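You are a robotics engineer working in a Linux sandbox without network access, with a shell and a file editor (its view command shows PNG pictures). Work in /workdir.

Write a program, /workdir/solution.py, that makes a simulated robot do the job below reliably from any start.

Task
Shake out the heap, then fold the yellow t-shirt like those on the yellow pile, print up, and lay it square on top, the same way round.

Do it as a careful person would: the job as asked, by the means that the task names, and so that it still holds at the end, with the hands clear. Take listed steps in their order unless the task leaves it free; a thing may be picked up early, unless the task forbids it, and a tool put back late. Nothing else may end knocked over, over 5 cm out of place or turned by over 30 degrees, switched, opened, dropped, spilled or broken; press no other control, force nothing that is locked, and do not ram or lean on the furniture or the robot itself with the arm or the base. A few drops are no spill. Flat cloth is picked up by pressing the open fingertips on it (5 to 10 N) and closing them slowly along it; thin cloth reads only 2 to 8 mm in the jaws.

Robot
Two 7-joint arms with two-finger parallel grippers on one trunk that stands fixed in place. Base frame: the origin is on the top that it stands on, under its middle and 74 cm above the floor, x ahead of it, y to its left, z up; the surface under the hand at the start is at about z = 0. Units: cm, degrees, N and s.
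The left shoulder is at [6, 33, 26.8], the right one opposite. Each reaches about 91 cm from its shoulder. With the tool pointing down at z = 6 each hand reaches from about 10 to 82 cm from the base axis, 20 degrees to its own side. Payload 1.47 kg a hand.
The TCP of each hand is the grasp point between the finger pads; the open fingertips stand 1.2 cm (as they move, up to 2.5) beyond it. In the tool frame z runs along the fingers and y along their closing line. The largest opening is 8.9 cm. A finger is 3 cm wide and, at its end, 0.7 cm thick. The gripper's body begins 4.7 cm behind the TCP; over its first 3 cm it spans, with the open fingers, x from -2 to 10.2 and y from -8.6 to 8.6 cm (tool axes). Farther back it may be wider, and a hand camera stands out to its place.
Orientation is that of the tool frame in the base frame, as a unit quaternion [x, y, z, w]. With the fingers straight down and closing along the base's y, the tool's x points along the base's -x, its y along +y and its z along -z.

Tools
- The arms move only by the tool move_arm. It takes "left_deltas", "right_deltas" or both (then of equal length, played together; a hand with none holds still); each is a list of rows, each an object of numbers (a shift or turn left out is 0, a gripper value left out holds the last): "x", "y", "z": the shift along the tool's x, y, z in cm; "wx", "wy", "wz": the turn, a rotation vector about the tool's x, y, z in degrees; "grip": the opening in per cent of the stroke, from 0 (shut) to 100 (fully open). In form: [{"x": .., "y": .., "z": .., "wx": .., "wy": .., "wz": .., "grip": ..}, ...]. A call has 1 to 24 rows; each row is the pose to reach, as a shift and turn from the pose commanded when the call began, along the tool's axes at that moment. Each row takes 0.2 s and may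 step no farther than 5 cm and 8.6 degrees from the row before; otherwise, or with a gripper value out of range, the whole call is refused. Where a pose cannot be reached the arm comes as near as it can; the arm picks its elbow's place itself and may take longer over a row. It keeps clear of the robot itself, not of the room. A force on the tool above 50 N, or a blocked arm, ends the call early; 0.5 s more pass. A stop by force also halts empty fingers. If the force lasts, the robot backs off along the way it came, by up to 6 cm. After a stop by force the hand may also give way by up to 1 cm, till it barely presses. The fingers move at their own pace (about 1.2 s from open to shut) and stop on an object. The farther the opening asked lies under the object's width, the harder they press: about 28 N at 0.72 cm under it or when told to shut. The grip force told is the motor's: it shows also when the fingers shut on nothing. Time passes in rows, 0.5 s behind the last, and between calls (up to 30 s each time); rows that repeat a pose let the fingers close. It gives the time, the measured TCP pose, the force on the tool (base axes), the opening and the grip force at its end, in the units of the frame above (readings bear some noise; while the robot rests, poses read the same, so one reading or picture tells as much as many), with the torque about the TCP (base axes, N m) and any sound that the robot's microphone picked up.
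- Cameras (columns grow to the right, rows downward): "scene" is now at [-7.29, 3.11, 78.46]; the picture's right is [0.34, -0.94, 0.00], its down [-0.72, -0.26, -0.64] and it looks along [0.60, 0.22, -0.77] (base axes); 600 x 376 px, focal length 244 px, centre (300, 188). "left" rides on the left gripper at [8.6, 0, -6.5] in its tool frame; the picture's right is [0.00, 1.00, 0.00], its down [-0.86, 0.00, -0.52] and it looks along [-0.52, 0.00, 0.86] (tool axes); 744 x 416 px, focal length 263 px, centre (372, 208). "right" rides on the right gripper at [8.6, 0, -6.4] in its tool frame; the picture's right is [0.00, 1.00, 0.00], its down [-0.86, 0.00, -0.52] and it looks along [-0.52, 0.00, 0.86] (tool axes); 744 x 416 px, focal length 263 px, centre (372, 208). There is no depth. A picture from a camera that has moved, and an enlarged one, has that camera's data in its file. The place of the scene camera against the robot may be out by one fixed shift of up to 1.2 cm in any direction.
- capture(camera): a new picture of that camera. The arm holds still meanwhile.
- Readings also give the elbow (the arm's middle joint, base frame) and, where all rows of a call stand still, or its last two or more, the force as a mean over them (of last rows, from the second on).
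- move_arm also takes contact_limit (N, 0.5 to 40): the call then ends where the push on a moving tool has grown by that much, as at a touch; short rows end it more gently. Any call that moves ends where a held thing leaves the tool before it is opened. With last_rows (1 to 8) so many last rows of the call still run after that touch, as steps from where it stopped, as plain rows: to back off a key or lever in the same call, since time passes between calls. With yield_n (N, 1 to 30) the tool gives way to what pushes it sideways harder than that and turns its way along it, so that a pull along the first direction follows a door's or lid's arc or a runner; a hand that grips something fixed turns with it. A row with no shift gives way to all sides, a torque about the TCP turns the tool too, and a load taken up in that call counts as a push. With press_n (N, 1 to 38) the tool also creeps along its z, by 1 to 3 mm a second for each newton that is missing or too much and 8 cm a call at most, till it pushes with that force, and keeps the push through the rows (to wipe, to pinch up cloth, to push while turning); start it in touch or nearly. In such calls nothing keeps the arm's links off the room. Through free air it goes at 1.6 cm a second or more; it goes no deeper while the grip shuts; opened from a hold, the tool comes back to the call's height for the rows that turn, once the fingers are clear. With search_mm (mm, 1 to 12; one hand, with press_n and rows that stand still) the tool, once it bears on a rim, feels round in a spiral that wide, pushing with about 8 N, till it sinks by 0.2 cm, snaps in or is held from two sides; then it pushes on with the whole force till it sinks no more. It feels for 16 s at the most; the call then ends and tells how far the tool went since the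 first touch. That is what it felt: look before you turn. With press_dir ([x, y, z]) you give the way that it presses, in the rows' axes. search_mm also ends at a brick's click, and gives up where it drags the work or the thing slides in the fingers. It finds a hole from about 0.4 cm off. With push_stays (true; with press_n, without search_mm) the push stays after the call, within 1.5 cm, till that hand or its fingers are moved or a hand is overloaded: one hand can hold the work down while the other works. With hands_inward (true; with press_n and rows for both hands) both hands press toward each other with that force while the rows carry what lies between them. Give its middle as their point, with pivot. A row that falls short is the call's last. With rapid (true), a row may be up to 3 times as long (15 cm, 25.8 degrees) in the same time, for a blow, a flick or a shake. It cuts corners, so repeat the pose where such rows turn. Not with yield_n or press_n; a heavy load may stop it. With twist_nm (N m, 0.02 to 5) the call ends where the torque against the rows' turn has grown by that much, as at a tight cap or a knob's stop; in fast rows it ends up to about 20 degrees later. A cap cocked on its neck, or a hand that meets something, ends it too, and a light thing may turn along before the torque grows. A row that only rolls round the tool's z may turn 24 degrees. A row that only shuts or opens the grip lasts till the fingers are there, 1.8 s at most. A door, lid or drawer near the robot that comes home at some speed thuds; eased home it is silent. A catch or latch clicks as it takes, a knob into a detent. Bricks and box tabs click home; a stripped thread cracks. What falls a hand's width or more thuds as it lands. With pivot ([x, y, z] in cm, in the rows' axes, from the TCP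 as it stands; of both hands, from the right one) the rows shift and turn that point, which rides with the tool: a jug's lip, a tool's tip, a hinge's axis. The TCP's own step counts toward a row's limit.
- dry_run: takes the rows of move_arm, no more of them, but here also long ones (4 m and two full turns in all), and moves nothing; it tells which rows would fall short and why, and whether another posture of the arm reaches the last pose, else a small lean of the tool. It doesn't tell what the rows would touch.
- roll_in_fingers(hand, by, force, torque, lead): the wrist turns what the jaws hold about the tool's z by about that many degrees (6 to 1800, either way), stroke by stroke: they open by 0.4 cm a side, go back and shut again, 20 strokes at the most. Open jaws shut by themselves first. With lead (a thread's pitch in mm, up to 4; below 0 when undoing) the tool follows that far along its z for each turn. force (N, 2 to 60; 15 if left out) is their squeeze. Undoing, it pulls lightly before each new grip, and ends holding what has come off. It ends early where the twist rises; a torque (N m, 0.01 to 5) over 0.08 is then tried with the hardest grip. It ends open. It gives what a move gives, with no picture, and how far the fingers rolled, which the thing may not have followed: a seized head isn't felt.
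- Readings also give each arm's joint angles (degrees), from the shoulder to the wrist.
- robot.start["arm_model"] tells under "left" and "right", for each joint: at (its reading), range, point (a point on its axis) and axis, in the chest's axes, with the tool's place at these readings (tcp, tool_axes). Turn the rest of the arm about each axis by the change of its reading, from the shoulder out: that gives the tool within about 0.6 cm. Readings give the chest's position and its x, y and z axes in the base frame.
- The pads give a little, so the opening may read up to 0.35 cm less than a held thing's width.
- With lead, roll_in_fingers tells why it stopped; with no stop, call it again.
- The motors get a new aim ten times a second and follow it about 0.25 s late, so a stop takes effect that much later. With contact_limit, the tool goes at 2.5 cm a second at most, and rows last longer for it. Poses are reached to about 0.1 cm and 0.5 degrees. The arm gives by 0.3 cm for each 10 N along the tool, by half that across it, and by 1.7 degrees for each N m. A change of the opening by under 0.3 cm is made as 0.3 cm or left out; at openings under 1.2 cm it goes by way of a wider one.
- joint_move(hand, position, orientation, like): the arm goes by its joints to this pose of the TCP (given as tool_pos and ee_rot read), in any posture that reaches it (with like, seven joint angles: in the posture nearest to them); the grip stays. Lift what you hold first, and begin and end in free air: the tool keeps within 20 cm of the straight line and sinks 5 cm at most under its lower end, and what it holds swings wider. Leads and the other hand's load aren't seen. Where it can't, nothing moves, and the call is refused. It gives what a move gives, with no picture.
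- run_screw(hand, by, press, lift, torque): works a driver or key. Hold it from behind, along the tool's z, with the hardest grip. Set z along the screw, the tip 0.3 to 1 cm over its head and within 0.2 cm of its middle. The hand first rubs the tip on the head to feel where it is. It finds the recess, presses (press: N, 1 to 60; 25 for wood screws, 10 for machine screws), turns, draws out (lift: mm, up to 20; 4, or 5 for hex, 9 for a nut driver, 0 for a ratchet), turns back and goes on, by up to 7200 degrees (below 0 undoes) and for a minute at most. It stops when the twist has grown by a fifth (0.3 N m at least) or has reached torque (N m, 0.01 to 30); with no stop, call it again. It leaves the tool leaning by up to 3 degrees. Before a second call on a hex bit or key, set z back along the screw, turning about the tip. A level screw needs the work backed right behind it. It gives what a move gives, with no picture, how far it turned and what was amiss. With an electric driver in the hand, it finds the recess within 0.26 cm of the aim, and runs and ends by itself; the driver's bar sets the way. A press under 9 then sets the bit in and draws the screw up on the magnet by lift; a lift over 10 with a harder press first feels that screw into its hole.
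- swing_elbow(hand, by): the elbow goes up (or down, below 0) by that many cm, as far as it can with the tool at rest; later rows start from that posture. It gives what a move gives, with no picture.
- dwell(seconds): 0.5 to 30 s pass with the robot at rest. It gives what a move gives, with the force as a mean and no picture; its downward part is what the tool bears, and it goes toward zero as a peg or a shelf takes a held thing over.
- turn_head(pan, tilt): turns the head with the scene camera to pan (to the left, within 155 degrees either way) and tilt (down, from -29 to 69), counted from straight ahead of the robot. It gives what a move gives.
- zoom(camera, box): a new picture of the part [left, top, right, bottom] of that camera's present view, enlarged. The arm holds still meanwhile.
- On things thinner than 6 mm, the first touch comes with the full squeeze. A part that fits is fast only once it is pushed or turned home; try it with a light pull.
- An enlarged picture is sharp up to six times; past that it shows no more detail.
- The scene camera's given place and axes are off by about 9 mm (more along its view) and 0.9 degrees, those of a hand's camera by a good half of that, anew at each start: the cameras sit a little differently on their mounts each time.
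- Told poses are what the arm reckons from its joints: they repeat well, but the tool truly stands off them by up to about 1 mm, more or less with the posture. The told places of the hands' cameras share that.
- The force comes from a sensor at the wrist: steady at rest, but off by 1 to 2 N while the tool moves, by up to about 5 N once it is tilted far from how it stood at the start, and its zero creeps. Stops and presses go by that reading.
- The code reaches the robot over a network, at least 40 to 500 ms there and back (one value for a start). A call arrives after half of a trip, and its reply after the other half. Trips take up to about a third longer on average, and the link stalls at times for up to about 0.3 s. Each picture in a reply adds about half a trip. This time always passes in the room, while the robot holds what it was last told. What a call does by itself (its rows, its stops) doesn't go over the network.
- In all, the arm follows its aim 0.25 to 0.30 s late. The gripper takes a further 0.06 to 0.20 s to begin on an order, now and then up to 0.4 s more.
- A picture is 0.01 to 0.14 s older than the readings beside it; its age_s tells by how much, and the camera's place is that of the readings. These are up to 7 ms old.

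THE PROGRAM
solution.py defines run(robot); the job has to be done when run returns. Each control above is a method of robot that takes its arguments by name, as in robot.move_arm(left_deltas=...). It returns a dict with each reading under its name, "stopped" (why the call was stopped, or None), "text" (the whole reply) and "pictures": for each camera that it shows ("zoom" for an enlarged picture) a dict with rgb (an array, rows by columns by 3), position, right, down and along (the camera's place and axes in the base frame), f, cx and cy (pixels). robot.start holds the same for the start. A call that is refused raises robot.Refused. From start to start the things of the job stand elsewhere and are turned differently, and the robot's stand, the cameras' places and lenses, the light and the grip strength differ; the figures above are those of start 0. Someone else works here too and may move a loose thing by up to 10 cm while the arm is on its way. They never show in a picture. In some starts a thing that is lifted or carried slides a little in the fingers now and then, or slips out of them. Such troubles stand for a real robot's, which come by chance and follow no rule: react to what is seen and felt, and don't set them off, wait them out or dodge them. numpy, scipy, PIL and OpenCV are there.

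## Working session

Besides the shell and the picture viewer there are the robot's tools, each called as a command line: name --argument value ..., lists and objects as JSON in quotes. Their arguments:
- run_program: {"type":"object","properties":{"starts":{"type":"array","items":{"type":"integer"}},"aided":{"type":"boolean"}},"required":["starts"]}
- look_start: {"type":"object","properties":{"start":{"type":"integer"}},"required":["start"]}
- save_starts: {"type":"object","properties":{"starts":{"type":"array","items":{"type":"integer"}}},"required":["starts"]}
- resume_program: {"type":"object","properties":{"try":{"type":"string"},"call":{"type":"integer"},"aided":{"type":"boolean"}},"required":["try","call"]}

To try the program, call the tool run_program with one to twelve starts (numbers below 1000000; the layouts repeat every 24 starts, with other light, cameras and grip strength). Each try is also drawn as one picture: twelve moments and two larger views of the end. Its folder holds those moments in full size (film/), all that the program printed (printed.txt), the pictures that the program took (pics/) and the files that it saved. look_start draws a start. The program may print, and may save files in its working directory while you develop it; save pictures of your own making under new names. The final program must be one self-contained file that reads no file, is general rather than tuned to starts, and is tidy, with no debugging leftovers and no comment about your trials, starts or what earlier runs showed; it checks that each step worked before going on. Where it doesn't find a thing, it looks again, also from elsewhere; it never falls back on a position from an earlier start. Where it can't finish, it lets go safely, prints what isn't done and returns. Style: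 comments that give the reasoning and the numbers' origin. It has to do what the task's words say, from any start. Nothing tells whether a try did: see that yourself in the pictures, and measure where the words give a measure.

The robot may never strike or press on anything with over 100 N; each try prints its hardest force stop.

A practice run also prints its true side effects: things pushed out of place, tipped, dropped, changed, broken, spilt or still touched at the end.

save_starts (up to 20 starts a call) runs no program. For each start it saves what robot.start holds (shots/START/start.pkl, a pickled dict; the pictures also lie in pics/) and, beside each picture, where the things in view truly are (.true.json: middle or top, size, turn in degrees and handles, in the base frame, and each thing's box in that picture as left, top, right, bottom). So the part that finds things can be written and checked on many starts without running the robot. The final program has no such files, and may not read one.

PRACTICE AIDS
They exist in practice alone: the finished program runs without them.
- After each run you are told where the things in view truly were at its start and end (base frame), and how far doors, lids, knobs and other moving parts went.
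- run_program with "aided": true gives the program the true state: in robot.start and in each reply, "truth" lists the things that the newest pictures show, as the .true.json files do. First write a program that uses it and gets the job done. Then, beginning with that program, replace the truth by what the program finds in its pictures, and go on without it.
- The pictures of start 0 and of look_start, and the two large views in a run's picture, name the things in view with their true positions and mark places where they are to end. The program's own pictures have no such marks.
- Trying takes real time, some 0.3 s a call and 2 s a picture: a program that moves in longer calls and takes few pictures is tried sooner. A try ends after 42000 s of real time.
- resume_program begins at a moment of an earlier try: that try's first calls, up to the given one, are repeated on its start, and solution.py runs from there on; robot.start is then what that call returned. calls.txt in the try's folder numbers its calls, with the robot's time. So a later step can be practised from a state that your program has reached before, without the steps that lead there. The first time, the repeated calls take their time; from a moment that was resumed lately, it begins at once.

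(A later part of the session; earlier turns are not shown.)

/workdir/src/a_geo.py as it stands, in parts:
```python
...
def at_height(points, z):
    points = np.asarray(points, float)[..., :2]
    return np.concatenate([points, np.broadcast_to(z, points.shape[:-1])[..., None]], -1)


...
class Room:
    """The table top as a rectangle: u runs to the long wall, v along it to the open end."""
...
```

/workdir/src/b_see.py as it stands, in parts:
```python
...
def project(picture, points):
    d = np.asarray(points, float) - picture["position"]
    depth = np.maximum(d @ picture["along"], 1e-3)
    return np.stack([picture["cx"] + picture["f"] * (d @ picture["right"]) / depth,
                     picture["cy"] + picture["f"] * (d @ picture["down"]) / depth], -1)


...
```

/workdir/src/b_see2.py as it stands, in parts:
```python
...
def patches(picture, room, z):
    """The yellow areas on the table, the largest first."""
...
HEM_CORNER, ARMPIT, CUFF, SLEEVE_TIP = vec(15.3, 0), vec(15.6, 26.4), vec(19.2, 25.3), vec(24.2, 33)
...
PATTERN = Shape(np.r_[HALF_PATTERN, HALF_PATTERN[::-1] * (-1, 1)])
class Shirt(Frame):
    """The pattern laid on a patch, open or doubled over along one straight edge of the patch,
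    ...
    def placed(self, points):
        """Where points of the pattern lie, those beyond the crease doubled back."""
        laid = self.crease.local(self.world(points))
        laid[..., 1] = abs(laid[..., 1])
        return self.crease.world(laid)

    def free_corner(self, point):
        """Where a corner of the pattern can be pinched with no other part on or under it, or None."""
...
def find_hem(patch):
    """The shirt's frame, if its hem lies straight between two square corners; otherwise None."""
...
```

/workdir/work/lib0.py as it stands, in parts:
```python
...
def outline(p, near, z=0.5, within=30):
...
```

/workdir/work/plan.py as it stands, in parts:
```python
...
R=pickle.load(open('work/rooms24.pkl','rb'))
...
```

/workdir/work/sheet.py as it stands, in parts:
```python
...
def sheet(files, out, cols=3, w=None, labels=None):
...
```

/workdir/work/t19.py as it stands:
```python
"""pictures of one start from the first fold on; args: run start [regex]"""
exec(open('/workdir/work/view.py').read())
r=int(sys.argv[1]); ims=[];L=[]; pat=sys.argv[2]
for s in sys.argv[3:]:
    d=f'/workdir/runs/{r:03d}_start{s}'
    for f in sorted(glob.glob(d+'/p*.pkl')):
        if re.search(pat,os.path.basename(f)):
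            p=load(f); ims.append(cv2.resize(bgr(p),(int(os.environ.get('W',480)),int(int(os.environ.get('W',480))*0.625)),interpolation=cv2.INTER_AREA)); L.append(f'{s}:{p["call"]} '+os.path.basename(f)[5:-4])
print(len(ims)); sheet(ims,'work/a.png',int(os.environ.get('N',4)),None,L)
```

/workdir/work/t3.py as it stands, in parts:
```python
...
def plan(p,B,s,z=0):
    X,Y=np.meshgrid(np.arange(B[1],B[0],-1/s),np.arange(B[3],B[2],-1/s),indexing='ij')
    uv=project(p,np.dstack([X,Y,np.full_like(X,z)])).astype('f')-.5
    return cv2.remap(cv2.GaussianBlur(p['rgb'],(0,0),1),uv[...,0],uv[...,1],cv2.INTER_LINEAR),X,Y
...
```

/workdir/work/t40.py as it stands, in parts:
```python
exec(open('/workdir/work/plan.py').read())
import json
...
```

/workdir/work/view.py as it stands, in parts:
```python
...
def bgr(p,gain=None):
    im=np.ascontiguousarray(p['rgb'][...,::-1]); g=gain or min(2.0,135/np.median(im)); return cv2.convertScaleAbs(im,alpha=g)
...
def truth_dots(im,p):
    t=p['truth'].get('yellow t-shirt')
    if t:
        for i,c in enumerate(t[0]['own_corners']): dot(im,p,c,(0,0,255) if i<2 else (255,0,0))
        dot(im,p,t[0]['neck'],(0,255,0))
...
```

View /workdir/work/a.png

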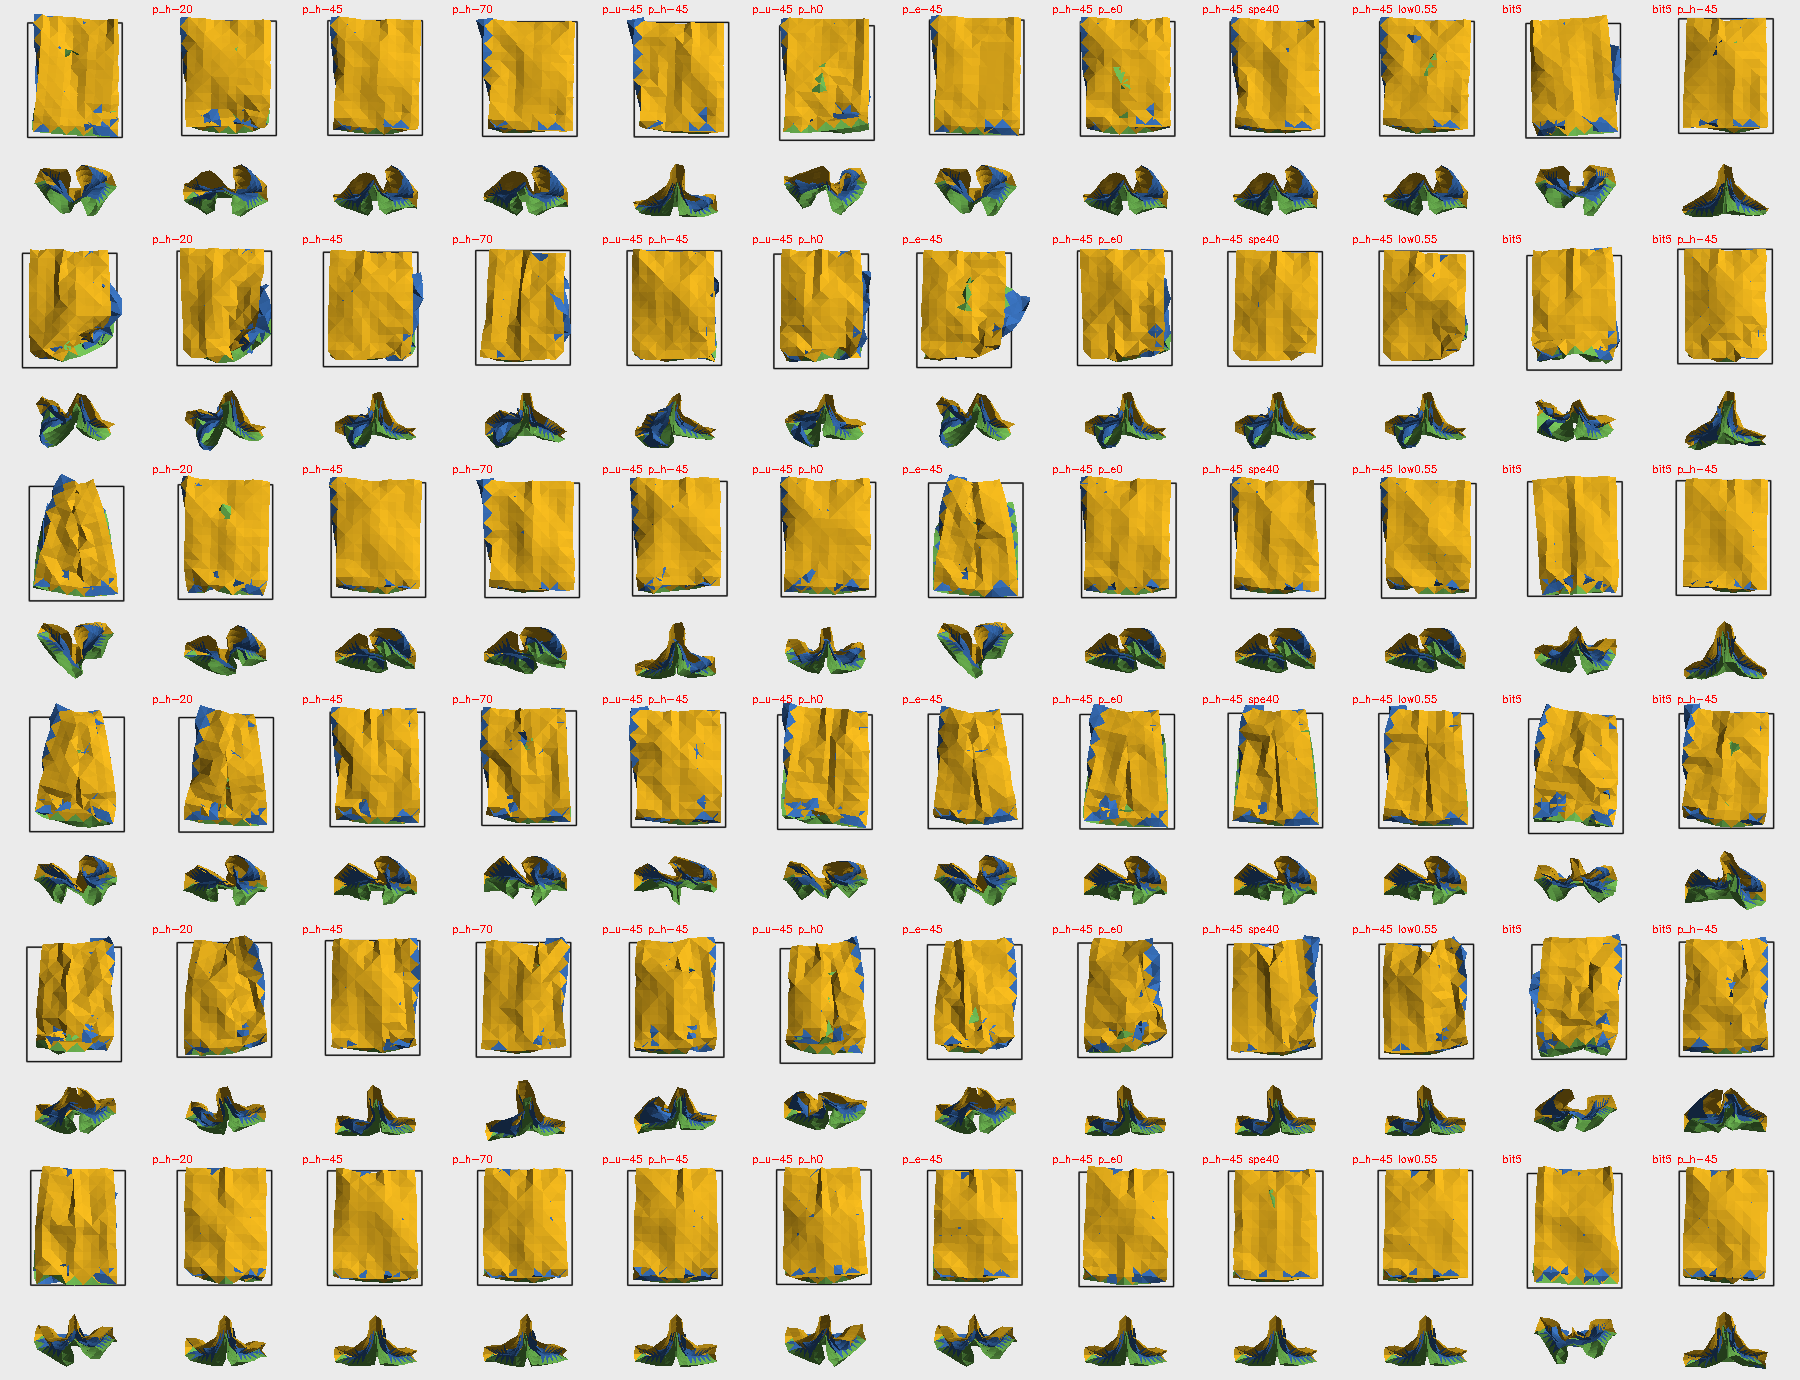

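```bash
cd /workdir; for s in 6 10 16 19 2; do echo "== $s"; cat runs/015_start$s/printed.txt | head -8; grep -n "^>> \(shake_out\|trail\|by_\|fold_side\|fetch\|recover\|spread\)\|TROUBLE" runs/015_start$s/log.txt | sed 's/^[0-9]*:>> //' | tr '\n' ' '; echo; done; W=384 N=5 python3 work/t19.py 15 'look_zoom' 6 10
```

```text
== 6
failed: RuntimeError('too long')
heap
shake_out trail trail spread shake_out trail trail spread shake_out trail trail spread 
== 10
failed: RuntimeError('too long')
heap
shake_out trail trail spread shake_out trail trail spread shake_out trail spread 
== 16
trying again: a move was stopped: stopped in row 3 (left hand): the held thing left the tool; the commanded pose is now the measured one
failed: RuntimeError('too long')

shake_out trail trail spread shake_out trail spread by_sleeves spread by_hem spread 175:<< TROUBLE spread a move was stopped: stopped in row 3 (left hand): the held thing left the tool; the commanded pose is now the measured one 176:<< TROUBLE by_hem a move was stopped: stopped in row 3 (left hand): the held thing left the tool; the commanded pose is now the measured one recover 
== 19
end top 9.5
heap sleeves hem hem hem sleeves side side across stack
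shake_out trail trail spread by_sleeves spread by_hem spread by_hem spread by_hem spread by_sleeves spread fold_side fold_side 
== 2
end top 9.1
heap sleeves hem side side stack
shake_out trail trail spread by_sleeves spread shake_out trail spread shake_out trail spread by_sleeves spread by_hem spread fold_side fold_side 
19
```

View /workdir/work/a.png

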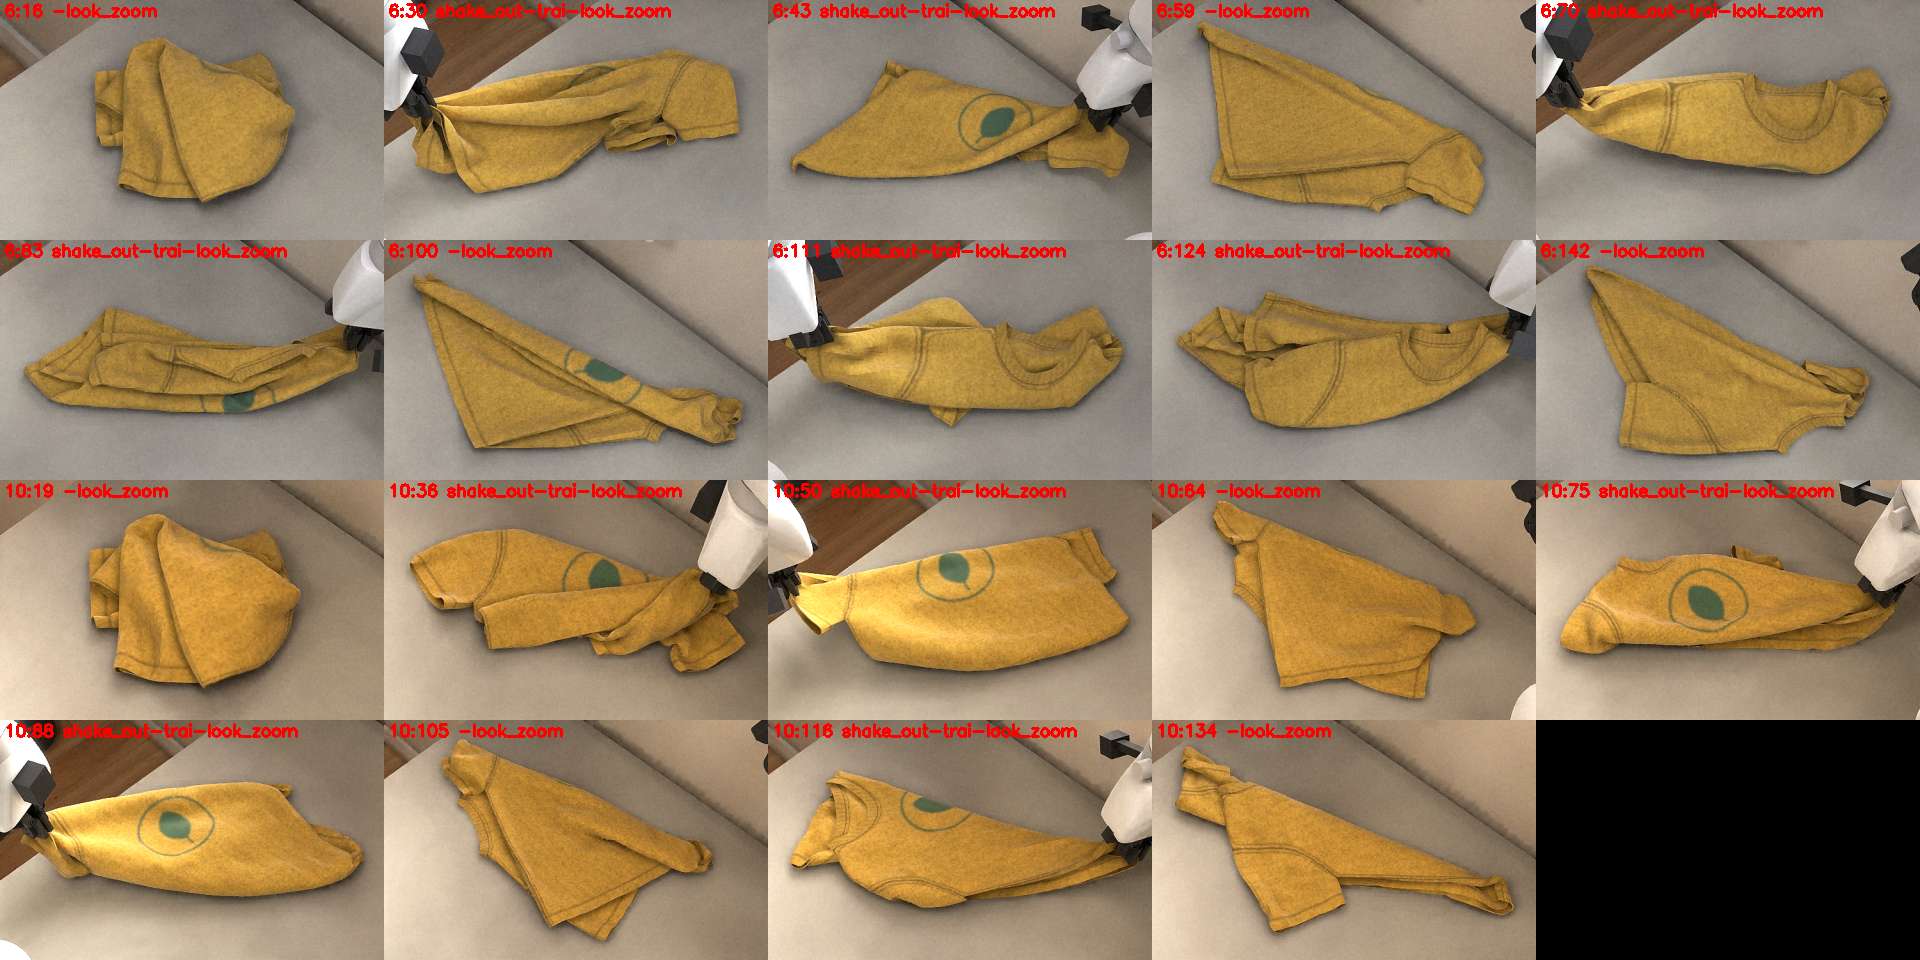

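```bash
cd /workdir && cat src/b_see.py src/b_see2.py
```

```text
# -------------------------------------------------------------------- vision

def project(picture, points):
    d = np.asarray(points, float) - picture["position"]
    depth = np.maximum(d @ picture["along"], 1e-3)
    return np.stack([picture["cx"] + picture["f"] * (d @ picture["right"]) / depth,
                     picture["cy"] + picture["f"] * (d @ picture["down"]) / depth], -1)


def unproject(picture, pixels, z):
    pixels = np.asarray(pixels, float)
    ray = picture["along"] + ((pixels[..., :1] - picture["cx"]) * picture["right"]
                              + (pixels[..., 1:] - picture["cy"]) * picture["down"]) / picture["f"]
    return picture["position"] + ray * (z - picture["position"][2]) / np.minimum(ray[..., 2:], -1e-3)


def log_colour(picture, blur=0.8):
    """Logarithms of red, green and blue: their differences depend little on light and shade."""
    return np.moveaxis(np.log(cv2.GaussianBlur(picture["rgb"].astype(np.float32), (0, 0), blur) + 4), -1, 0)


def sample(picture, layer, points, outside=np.nan):
    """Values of a per-pixel layer where the picture shows a grid of points."""
    pixels = (project(picture, points) - 0.5).astype(np.float32)
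    return cv2.remap(layer.astype(np.float32), pixels[..., 0], pixels[..., 1], cv2.INTER_LINEAR,
                     borderValue=outside)


TABLE_SIZE = (80, 120)  # measured in plan views of the top


def find_room(pictures):
    """Fits the table's rectangle. Walls and floor are both warmer in colour than the grey top,
    so red over blue steps up across each of its edges, by 0.06 at the least."""
    ticks = np.arange(-110.0, 110.5)
    grid = np.stack(np.meshgrid(ticks, ticks, [0.0], indexing="ij"), -1)[:, :, 0]
    slopes = []
    for picture in pictures:
        red, _, blue = log_colour(picture, 1.0)
        warmth = cv2.GaussianBlur(sample(picture, red - blue, grid), (5, 5), 1.0)
        slope = np.nan_to_num(np.stack(np.gradient(warmth), -1))
        # Capped, so that the length of an edge counts and not its contrast.
        slopes.append(slope / np.maximum(norm(slope), 0.02)[..., None])
    slope = np.sum(slopes, 0).astype(np.float32)
    middle = len(ticks) // 2

    def fit(angle):
        turn = cv2.getRotationMatrix2D((middle, middle), -angle, 1)
        turned = cv2.warpAffine(slope, turn, slope.shape[:2]) @ np.array([along(angle), along(angle + 90)]).T
        steps = turned * (abs(turned) > 0.9 * norm(turned)[..., None])
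        score = 0
        for k in (0, 1):
            # Sum along each side, for every place of the rectangle's low corner.
            sums = np.cumsum(steps[..., k], 1 - k)
            (a, b), size = np.ogrid[middle - 45:middle, middle - 95:middle - 30], TABLE_SIZE
            sides = sums[a + size[0], b + size[1]] - sums[a + size[0], b] - sums[a, b + size[1]] + sums[a, b]
            score = score + sides
        i, j = np.unravel_index(np.argmax(score), score.shape)
        return score[i, j], angle, vec(i - 45, j - 95)

    _, angle, _ = max((fit(a) for a in np.arange(-66, 24, 3.0)), key=lambda f: f[0])
    _, angle, low = max((fit(a) for a in angle + np.arange(-2, 2.1, 0.5)), key=lambda f: f[0])
    return Room(angle, low, low + TABLE_SIZE)


def yellow_mask(picture):
    """Green squared over red times blue is e^0.55 on the shirts and about e^0.06 on the table."""
    red, green, blue = log_colour(picture)
    mask = (2 * green - red - blue > 0.3) & (red - green > -0.6) & (green > np.log(22))
    return cv2.morphologyEx(mask.astype(np.uint8), cv2.MORPH_OPEN, np.ones((3, 3), np.uint8))


def other_things(picture, room):
    """Table points covered by something strongly coloured that is not yellow."""
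    red, green, blue = log_colour(picture, 1.5)
    grid = at_height(lattice(np.arange(-60, 90, 2), np.arange(-90, 70, 2)), 1.5)
    tint = sample(picture, np.where(green > np.log(18), red + blue - 2 * green, 0), grid, 0)
    return grid[ndimage.binary_opening((tint > 0.3) & (room.inside(grid) > 2), np.ones((2, 2)))][:, :2]


def resample(outline, step):
    closed = np.r_[outline, outline[:1]]
    run = np.r_[0, np.cumsum(norm(np.diff(closed, axis=0)))]
    return np.stack([np.interp(np.arange(0, run[-1], step), run, c) for c in closed.T], -1)


NUDGES = np.array(list(product((0, -1, 1), repeat=3))) * (1, 1, 3)


def laid_out(places, points):
    """Local points in each of many frames, given as (x, y, angle)."""
    return places[:, None, :2] + points @ np.stack([along(places[:, 2] - 90), along(places[:, 2])], 1)


def best_place(misfit, places):
    """Improves guesses of (x, y, angle) in ever smaller steps; gives the best with its misfit."""
    for step in (1.5, 1.5, 1, 1, 0.5, 0.5, 0.25, 0.25, 0.12):
        tries = places[:, None] + step * NUDGES
        places = tries[np.arange(len(tries)), misfit(tries.reshape(-1, 3)).reshape(len(tries), -1).argmin(1)]
    misfits = misfit(places)
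    return misfits.min(), places[misfits.argmin()]


class Shape:
    """An area in plan view."""

    CELL, STEP, MARGIN = 0.25, 0.3, 20.0

    def __init__(self, corners):
        self.outline = resample(corners, self.STEP)
        self.low = self.outline.min(0) - self.MARGIN
        self.mask = np.zeros(((np.ptp(self.outline, axis=0) + 2 * self.MARGIN) / self.CELL).astype(int), np.uint8)
        cv2.fillPoly(self.mask, [np.round((self.outline - self.low)[:, ::-1] / self.CELL * 16).astype(np.int32)], 1, shift=4)
        self.points = self.low + np.argwhere(self.mask) * self.CELL
        self.area, self.centre = len(self.points) * self.CELL ** 2, self.points.mean(0)
        inner, outer = (cv2.distanceTransform(m, cv2.DIST_L2, 5) for m in (self.mask, 1 - self.mask))
        self.distance = (outer - inner) * self.CELL

    def outside(self, points):
        """How far points lie outside the rim (negative: inside)."""
        cells = np.moveaxis((np.asarray(points) - self.low) / self.CELL, -1, 0)
        return ndimage.map_coordinates(self.distance, cells.reshape(2, -1), order=1, mode="nearest").reshape(cells.shape[1:])

    def covers(self, points):
        return (self.outside(points) < 0).astype(float)

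    def inward(self, points, radius=3.0):
        """The way into the cloth from rim points, and the share of a disc round them that is
        cloth: a half on a straight edge, a quarter at a square corner."""
        disc = lattice(*[np.linspace(-radius, radius, 16)] * 2).reshape(-1, 2)
        disc = disc[norm(disc) < radius]
        inside = self.covers(np.asarray(points)[..., None, :] + disc)
        return unit(inside @ disc), inside.mean(-1)

    def tips(self):
        """The rim's outward corners, the sharpest first."""
        share = ndimage.gaussian_filter1d(self.inward(self.outline)[1], 1.0, mode="wrap")
        found = np.flatnonzero((share <= ndimage.minimum_filter1d(share, 21, mode="wrap")) & (share < 0.41))
        return self.outline[found[np.argsort(share[found])]]

    def farthest(self, measure):
        """The rim point with the greatest measure; a corner counts up to 3 cm more than an edge."""
        return self.outline[np.argmax(measure(self.outline) - 12 * self.inward(self.outline)[1])]

    def ends(self):
        first = self.farthest(lambda p: norm(p[:, None] - p[::5]).max(1))
        return first, self.farthest(lambda p: norm(p - first))

    def settle(self, frames, points):
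        """From the best of some guesses, the frame that puts its local points on the rim."""
        places = np.array([(*frame.origin, frame.angle) for frame in frames])
        _, place = best_place(lambda tries: np.minimum(abs(self.outside(laid_out(tries, points))), 2).mean(-1), places)
        return Frame(place[:2], place[2])

    def rim_from(self, frame, start, way):
        """The last cloth on the way out from a point, all in a frame."""
        ray = start + np.arange(0, 30, 0.1)[:, None] * way
        return ray[np.flatnonzero(np.r_[True, self.outside(frame.world(ray[1:])) < 0])[-1]]

    def box(self):
        """The tightest rectangle: middle, sides, heading of the first side, share that is cloth."""
        middle, sides, angle = cv2.minAreaRect(self.outline.astype(np.float32))
        return vec(*middle), vec(*sides), angle, self.area / max(np.prod(sides), 1)


class Patch(Shape):
    """A yellow area of a picture, taken to lie at a given height."""

    def __init__(self, picture, contour, z):
        super().__init__(unproject(picture, contour + 0.5, z)[:, :2])
        self.picture, self.z = picture, z
        height, width = picture["rgb"].shape[:2]
        self.cut = bool((contour < 2).any() or (contour > (width - 3, height - 3)).any())

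    def printed(self):
        """The points that show the green print: red is below green there, well above on yellow."""
        red, green, _ = log_colour(self.picture)
        points = self.points[ndimage.binary_erosion(self.mask, iterations=4)[self.mask > 0]]
        hue = sample(self.picture, red - green, at_height(points, self.z)[:, None, :][::2], 9)[:, 0]
        return points[::2][hue < np.median(hue) - 0.28]


def patches(picture, room, z):
    """The yellow areas on the table, the largest first."""
    found = []
    for contour in cv2.findContours(yellow_mask(picture), cv2.RETR_EXTERNAL, cv2.CHAIN_APPROX_NONE)[0]:
        points = unproject(picture, contour[:, 0] + 0.5, z)[:, :2]
        if len(points) > 30 and np.mean(room.inside(points) > -3) > 0.7 and np.ptp(points, axis=0).max() < 120:
            if cv2.contourArea(points.astype(np.float32)) > 25:
                found.append(Patch(picture, contour[:, 0], z))
    return sorted(found, key=lambda patch: -patch.area)


def realign(patch, picture, point, near=9.0):
    """How far the cloth round a point lies from where the patch has it, as a hand camera sees
    it from near, and the share of that view which then agrees."""
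    slack, cell = 6.5, Patch.CELL
    ticks = np.arange(-near, near + 0.01, cell)
    layer = 2.0 * yellow_mask(picture) - 1
    layer[int(picture["cy"] + 0.15 * picture["f"]):] = 0  # the fingers stand below this row
    seen = sample(picture, layer, at_height(point + lattice(ticks, ticks), patch.z), 0)
    ticks = np.arange(-near - slack, near + slack + 0.01, cell)
    expected = (2 * patch.covers(point + lattice(ticks, ticks)) - 1).astype(np.float32)
    match = cv2.matchTemplate(expected, seen, cv2.TM_CCORR) / max(abs(seen).sum(), 1)
    shifts = lattice(*[np.linspace(slack, -slack, len(match))] * 2)
    best = np.unravel_index(np.argmax(match - (norm(shifts) / near) ** 2 / 8), match.shape)
    return shifts[best], (1 + match[best]) / 2


FULL_PRINT = 60  # points of Patch.printed; the whole print gives about 130


class Packet(Frame):
    """A folded shirt: its middle, its heading toward the collar, its width and length."""

    def __init__(self, patch):
        middle, sides, angle, self.fill = patch.box()
        green = patch.printed()
        if patch.cut or len(green) < FULL_PRINT:
            raise Trouble("no whole folded shirt with a print is in view")
        # The print lies nearer to the fold than to the collar.
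        quarter = int(np.round((heading(middle - green.mean(0)) - angle) / 90))
        super().__init__(middle, wrap(angle + 90 * quarter))
        self.length, self.width = sides[quarter % 2], sides[1 - quarter % 2]
        self.patch = patch


# The open shirt, measured in plan views, in cm from the middle of its hem.
HEM_CORNER, ARMPIT, CUFF, SLEEVE_TIP = vec(15.3, 0), vec(15.6, 26.4), vec(19.2, 25.3), vec(24.2, 33)
SHOULDER_END, COLLAR, LENGTH, PRINT_MIDDLE = vec(14, 39.7), vec(6.6, 42.7), 43.7, vec(0, 29)
HALF_PATTERN = np.array([HEM_CORNER, ARMPIT, CUFF, SLEEVE_TIP, SHOULDER_END, COLLAR, (5.2, LENGTH), (2.5, 42.2)])
PATTERN = Shape(np.r_[HALF_PATTERN, HALF_PATTERN[::-1] * (-1, 1)])


class Shirt(Frame):
    """The pattern laid on a patch, open or doubled over along one straight edge of the patch,
    as a shirt lies after it was put down from two hands. The frame is that of the collar's side.
    misfit is the mean distance between the two rims."""

    def __init__(self, patch):
        self.patch, self.green = patch, patch.printed()
        hull = cv2.approxPolyDP(cv2.convexHull(patch.outline.astype(np.float32)), 1.2, True)[:, 0].astype(float)
        edges = sorted(zip(hull, np.roll(hull, 1, 0)), key=lambda edge: -norm(edge[0] - edge[1]))[:2]
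        self.misfit, (x, y, angle), self.crease = min((self.fit(*edge) for edge in edges), key=lambda fit: fit[0])
        super().__init__(vec(x, y) - PATTERN.centre[1] * along(angle), angle)
        if self.crease.local(self.world((0, LENGTH)))[1] < 0:
            super().__init__(self.crease.world(self.crease.local(self.origin) * (1, -1)), wrap(2 * self.crease.angle - 180 - angle))

    def fit(self, a, b):
        patch = self.patch
        crease = Frame(a, heading(b - a) + 90)
        crease = Frame(a, crease.angle + 180 * (crease.local(patch.centre)[1] < 0))
        rim = patch.outline[::6]
        rim = rim[crease.local(rim)[:, 1] > 1.5]
        rims = np.array([rim, crease.world(crease.local(rim) * (1, -1))])
        pattern = np.r_[PATTERN.outline[::7], [PRINT_MIDDLE]] - PATTERN.centre

        def misfit(places):
            axes = np.stack([along(places[:, 2] - 90), along(places[:, 2])], 1)
            laid = crease.local(laid_out(places, pattern))
            laid[..., 1] = abs(laid[..., 1])
            laid = crease.world(laid)
            over = np.clip(patch.outside(laid), 0, 5).mean(-1)
            if len(self.green) > 20:
                over += 0.2 * np.clip(norm(laid[:, -1] - np.median(self.green, 0)) - 3.5, 0, 6)
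            local = (rims[:, None] - places[:, None, :2]) @ axes.transpose(0, 2, 1) + PATTERN.centre
            return over + np.minimum(abs(PATTERN.outside(local).min(0)), 5).mean(-1)

        # The shirt's middle lies near the patch, or up to half its depth nearer to the crease.
        x, y = crease.local(patch.centre)
        middles = crease.world(lattice(x + np.arange(-9, 9.1, 3), np.arange(-1, y + 4, 3)).reshape(-1, 2))
        places = np.array([(*middle, angle) for middle in middles for angle in range(0, 360, 10)])
        return *best_place(misfit, places[np.argsort(misfit(places))[:12]]), crease

    def placed(self, points):
        """Where points of the pattern lie, those beyond the crease doubled back."""
        laid = self.crease.local(self.world(points))
        laid[..., 1] = abs(laid[..., 1])
        return self.crease.world(laid)

    def free_corner(self, point):
        """Where a corner of the pattern can be pinched with no other part on or under it, or None."""
        place = self.crease.local(self.world(point))
        beneath = self.local(self.crease.world(place * (1, -1)))
        rim = self.patch.outline[norm(self.patch.outline - self.placed(point)) < 5]
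        if len(rim) and (abs(place[1]) < 5 or PATTERN.outside(beneath) > 1.5):
            shares = self.patch.inward(rim)[1]
            if shares.min() < 0.42:
                return rim[np.argmin(shares + norm(rim - self.placed(point)) / 60)]
        return None


# The hem and 12 cm of each side, which is short of where a sleeve may lie.
LOWER_BODY = np.r_[np.c_[np.linspace(-1, 1, 21) * HEM_CORNER[0], np.zeros(21)],
                   lattice(vec(-1, 1) * HEM_CORNER[0], np.arange(1.5, 12.1, 1.5)).reshape(-1, 2)]


def find_hem(patch):
    """The shirt's frame, if its hem lies straight between two square corners; otherwise None."""
    found = []
    for tip, k in product(patch.tips(), (1, -1)):
        angle = heading(patch.inward(tip, 7.0)[0]) - 45 * k
        frame = patch.settle([Frame(tip - k * HEM_CORNER[0] * along(angle - 90), angle)], LOWER_BODY)
        rim = frame.local(patch.outline)
        gaps = np.r_[patch.outside(frame.world(LOWER_BODY)), PATTERN.outside(rim[rim[:, 1] < 11])]
        if frame.local(patch.centre)[1] > 14 and patch.area > 900:
            found.append((abs(gaps).max(), frame))
    misfit, frame = min(found, key=lambda fit: fit[0], default=(9, None))
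    return frame if misfit < 2.8 else None


def crease_x(y):
    """Where the sides are folded: to the pile's width, less the roll of the fold. The hem end,
    which comes to lie underneath, is a little narrower so that it does not show."""
    return np.interp(y, (0, LENGTH), (8.1, 9.1))


def outline_after(sides):
    """The rim of the shirt with these sides folded in, without the sleeve of an open side."""
    x, y = PATTERN.outline[::5].T
    folded = np.isin(np.sign(x), sides)
    limit = np.where(folded, crease_x(y), 99)
    return np.c_[np.clip(x, -limit, limit), y][folded | (abs(x) < 11) | (y < 20)]


class FaceUp(Frame):
    """The shirt lying print up, with none, one or both of its sides folded under.
    open_sides are those still to be folded; flaw says why it cannot be folded, if so."""

    def __init__(self, patch):
        self.patch, green, fits = patch, patch.printed(), []
        middle = np.median(green, 0) if len(green) else patch.centre
        guesses = np.array([(*middle, angle) for angle in range(0, 360, 6)])
        for sides in ((), (1,), (-1,), (1, -1)):
            points = outline_after(sides) - PRINT_MIDDLE

            def misfit(places):
                return np.minimum(abs(patch.outside(laid_out(places, points))), 2).mean(-1)

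            fits.append(best_place(misfit, guesses[np.argsort(misfit(guesses))[:3]]))
        self.misfit, (x, y, angle) = min(fits, key=lambda fit: fit[0])
        super().__init__(vec(x, y) - PRINT_MIDDLE[1] * along(angle), wrap(angle))
        x, y = self.local(patch.outline).T
        self.open_sides = [k for k in (1, -1) if (k * x).max() > 10.8]
        self.neck = y[abs(x) < 8].max(initial=0)
        strip = outline_after((1, -1))
        gaps, ends = patch.outside(self.world(strip)), abs(strip[:, 0]) < 7
        self.flaw = None
        if len(green) < FULL_PRINT or norm(self.local(middle) - PRINT_MIDDLE) > 3:
            self.flaw = "its print does not show in its place"
        elif self.misfit > 0.85 or abs(gaps[ends]).max() > 2.8:
            self.flaw = "it does not lie straight"
        elif gaps[abs(strip[:, 1] - 20) < 18].max() > 1.8:
            self.flaw = "a side is folded too far"
        self.gaps = gaps
```

```bash
cd /workdir && W=384 N=5 python3 work/t19.py 15 '_-look_zoom' 16 19 2 0 7
```

```text
34
```

View /workdir/work/a.png

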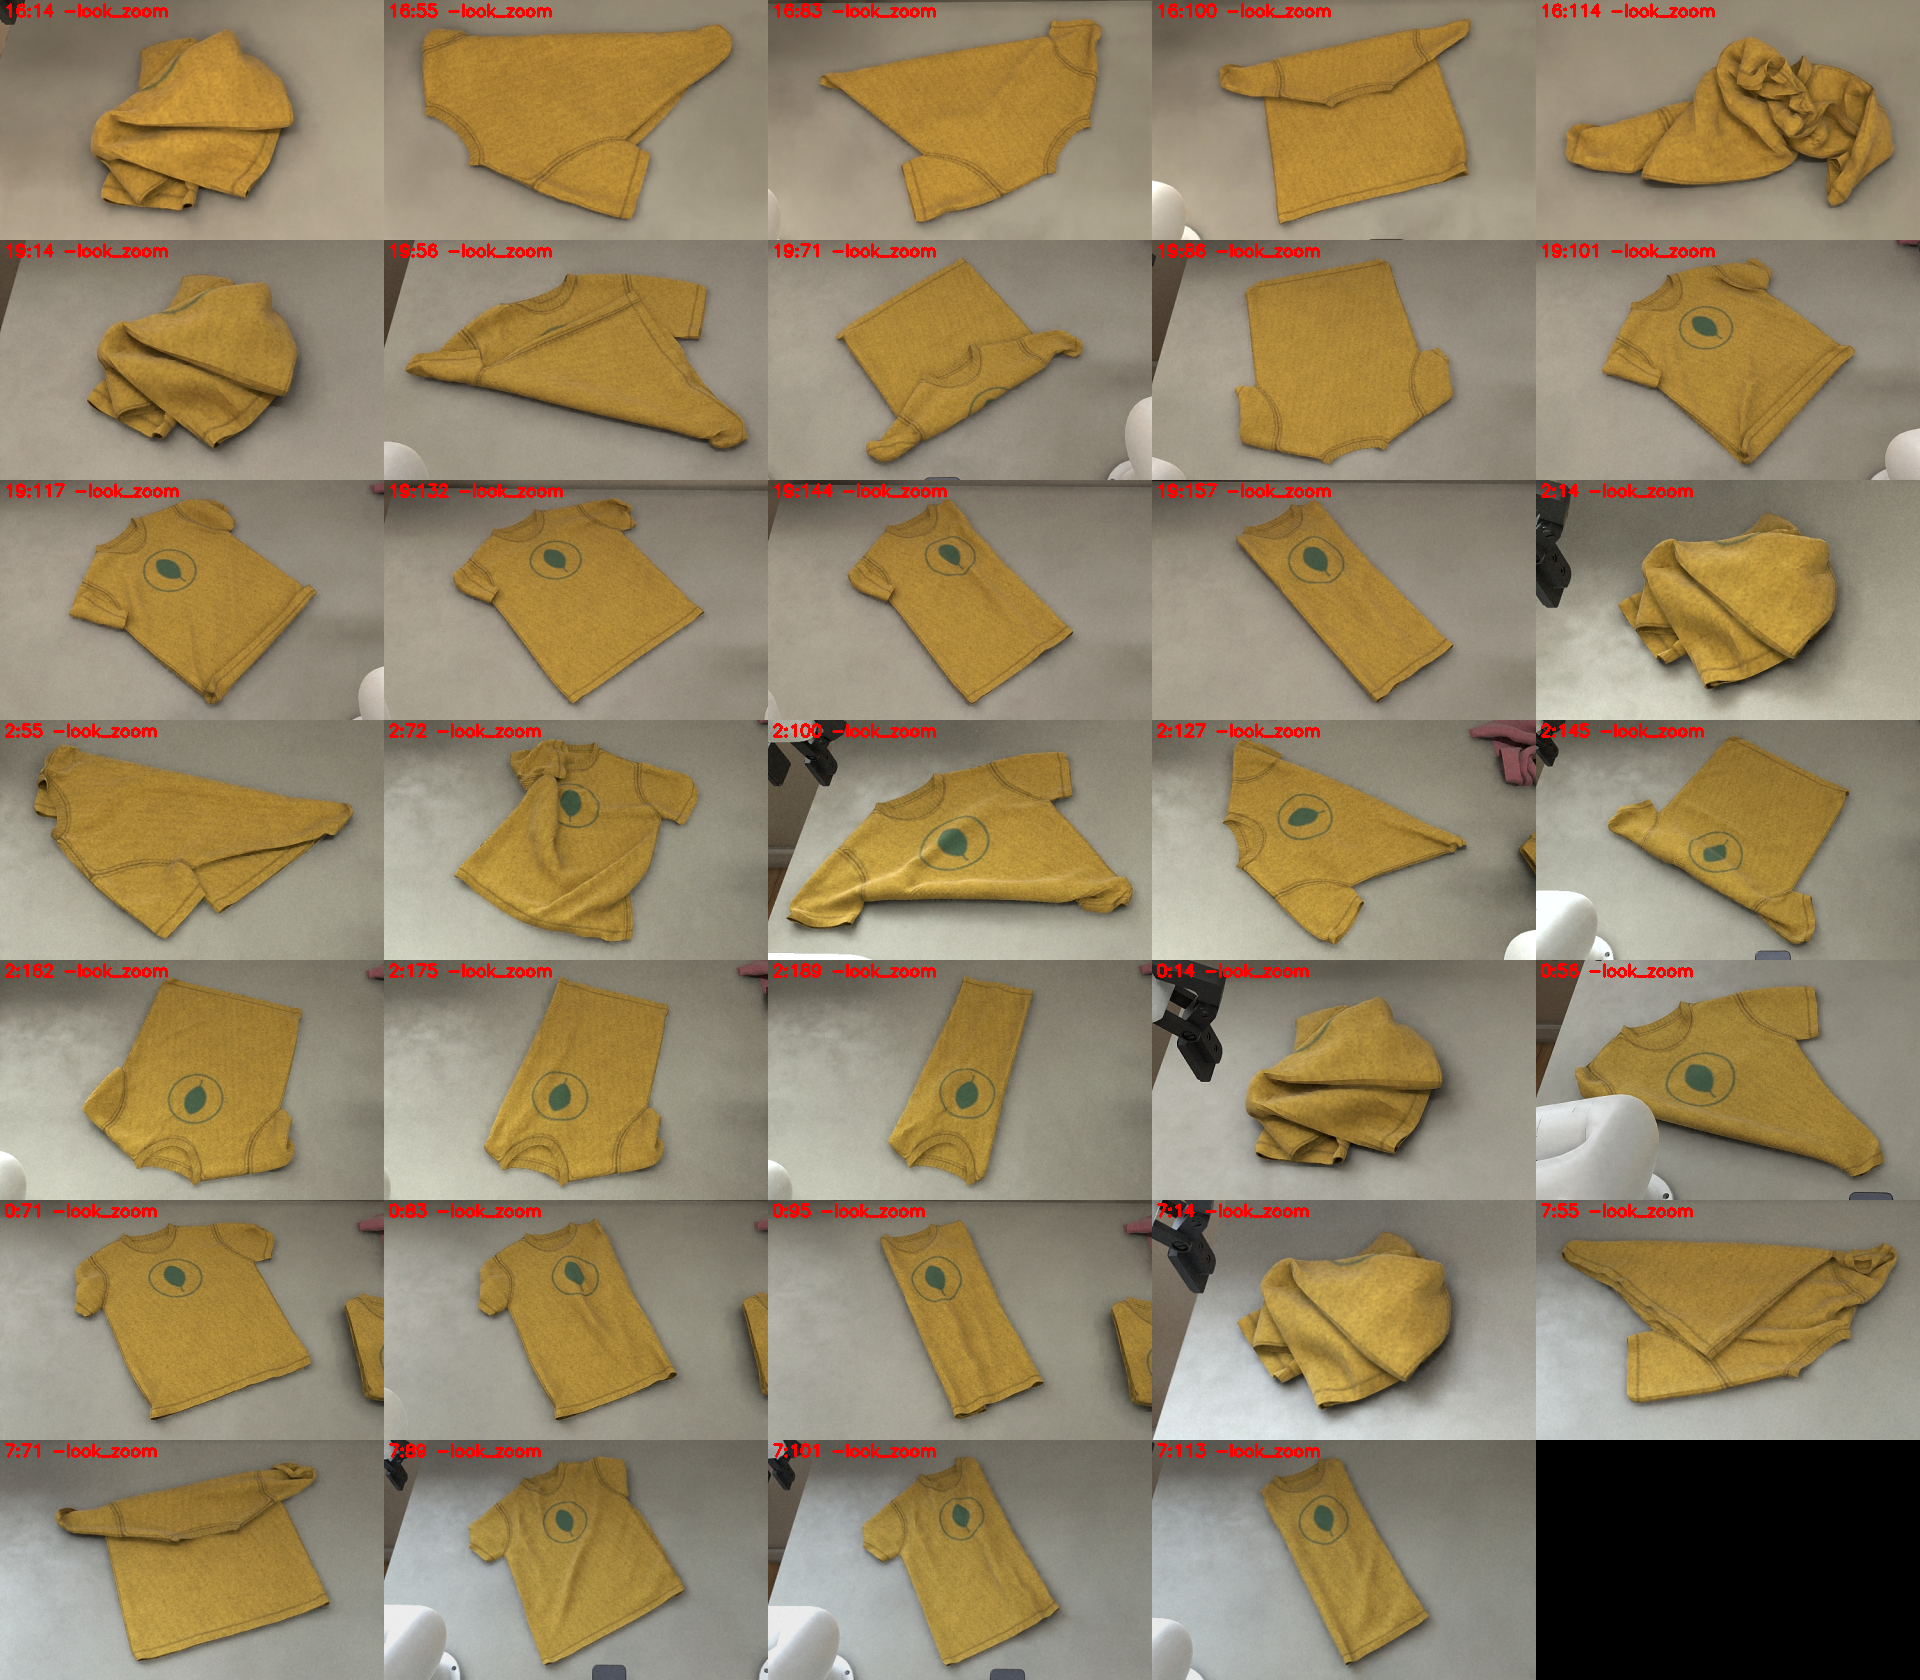

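```bash
cd /workdir && cat work/view.py; cat > work/t41.py <<'E'
"""pattern fits on looks; args: run start:call ..."""
exec(open('/workdir/work/plan.py').read())
ims=[];L=[]
for a in sys.argv[1:]:
    r,s,c=map(int,a.split(':')); room=Room(*R[s%24])
    p=[q for q in map(load,sorted(glob.glob(f'runs/{r:03d}_start{s}/p*look_zoom.pkl'))) if q['call']==c][0]
    t=p['truth']['yellow t-shirt'][0] if p['truth'] else None
    pa=min(patches(p,room,0.5),key=lambda q:-q.area); sh=Shirt(pa); im=bgr(p).copy()
    px=lambda q: np.round(project(p,at_height(q,0.5))).astype(np.int32)
    cv2.polylines(im,[px(sh.placed(PATTERN.outline[::3]))],True,(255,0,0),1)
    for k in (1,-1):
        for P,col in ((HEM_CORNER,(0,0,255)),(SLEEVE_TIP,(0,160,0))):
            f=sh.free_corner(P*(k,1))
            if f is not None: cv2.circle(im,tuple(px(f).tolist()),7,col,2)
    if hasattr(sh,'shoulder_grips'):
        g=sh.shoulder_grips()
        for q in (g[0] if g else []): cv2.circle(im,tuple(px(q).tolist()),5,(255,0,255),-1)
    ims.append(cv2.resize(im,(384,240),interpolation=cv2.INTER_AREA)); L.append(f'{a} m{sh.misfit:.2f} A{pa.area:.0f} hem{find_hem(pa) is not None}')
sheet(ims,'work/a.png',5,None,L)
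E
python3 work/t41.py 15:6:59 15:6:100 15:6:142 15:10:64 15:10:105 15:10:134 15:16:55 15:16:83 15:2:55 15:2:72 15:2:100 15:2:127 15:19:56 15:7:55 15:0:56
```

```text
import glob,pickle,re,sys,os
import numpy as np, cv2
sys.path.insert(0,'/workdir/work'); from sheet import *
exec(''.join(open('/workdir/src/'+f).read() for f in ('a_geo.py','b_see.py','b_see2.py','c_arm.py')))
def load(f):
    p=pickle.load(open(f,'rb'))
    if 'jpg' in p: p['rgb']=np.ascontiguousarray(cv2.imdecode(np.frombuffer(p['jpg'],np.uint8),1)[...,::-1])
    p['file']=f; return p
def bgr(p,gain=None):
    im=np.ascontiguousarray(p['rgb'][...,::-1]); g=gain or min(2.0,135/np.median(im)); return cv2.convertScaleAbs(im,alpha=g)
def start_of(d): return int(re.search(r'start(\d+)',d).group(1))
def runs(r): return sorted(glob.glob(f'/workdir/runs/{r:03d}_*'),key=start_of)
def room_of(d):
    m=re.search(r'room (\S+) (\[.*?\]) (\[.*?\])',open(d+'/log.txt').read()); return Room(float(m.group(1)),eval(m.group(2)),eval(m.group(3)))
def dot(im,p,P,col=(0,0,255),r=3,z=0.3):
    P=np.array(P,float); P=P if len(P)==3 else np.r_[P,z]
    cv2.circle(im,tuple(project(p,P).astype(int)),r,col,-1)
def truth_dots(im,p):
    t=p['truth'].get('yellow t-shirt')
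    if t:
        for i,c in enumerate(t[0]['own_corners']): dot(im,p,c,(0,0,255) if i<2 else (255,0,0))
        dot(im,p,t[0]['neck'],(0,255,0))
def presses(d):
    """(call, hand, pose, width, force, pose before, force before)"""
    L=[l for l in open(d+'/log.txt') if re.match(r'\[\d+ t=',l)]; out=[]
    pat=r'([LR]) \d+ (\[[^\]]*\]) w (\S+) F (\[[^\]]*\])'
    for a,b in zip(L,L[1:]):
        if 'press_n' in b:
            pre={m[0]:m for m in re.findall(pat,a)}; dt=float(re.search(r't=(\S+)',b).group(1))-float(re.search(r't=(\S+)',a).group(1))
            for m in re.findall(pat,b):
                if m[0] in pre: out.append((int(b[1:b.index(' ')]),{'L':'left','R':'right'}[m[0]],np.array(eval(m[1])),float(m[2]),eval(m[3]),eval(pre[m[0]][1]),eval(pre[m[0]][3]),dt))
    return out
def plan_view(pa,sh=None,half=34,s=6,extra=()):
    cx,cy=pa.centre; im,_=topview(pa.picture,cx-half,cx+half,cy-half,cy+half,s,pa.z); im=cv2.convertScaleAbs(im,alpha=min(2.0,135/np.median(pa.picture['rgb'])))
    px=lambda P: np.stack([(cy+half-P[...,1])*s,(cx+half-P[...,0])*s],-1).astype(np.int32)
    if sh is not None: cv2.polylines(im,[px(sh.placed(PATTERN.outline))],True,(255,0,0),1)
    t=pa.picture.get('truth',{}); t=t.get('yellow t-shirt') if isinstance(t,dict) else None
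    if t:
        for i,c in enumerate(t[0]['own_corners']+[t[0]['neck']]): cv2.circle(im,tuple(px(np.array(c[:2]))),3,[(0,0,255),(0,0,255),(255,0,255),(255,0,255),(0,255,0)][i],-1)
    for P in extra: cv2.circle(im,tuple(px(np.array(P[:2]))),5,(255,255,255),2)
    return im
```

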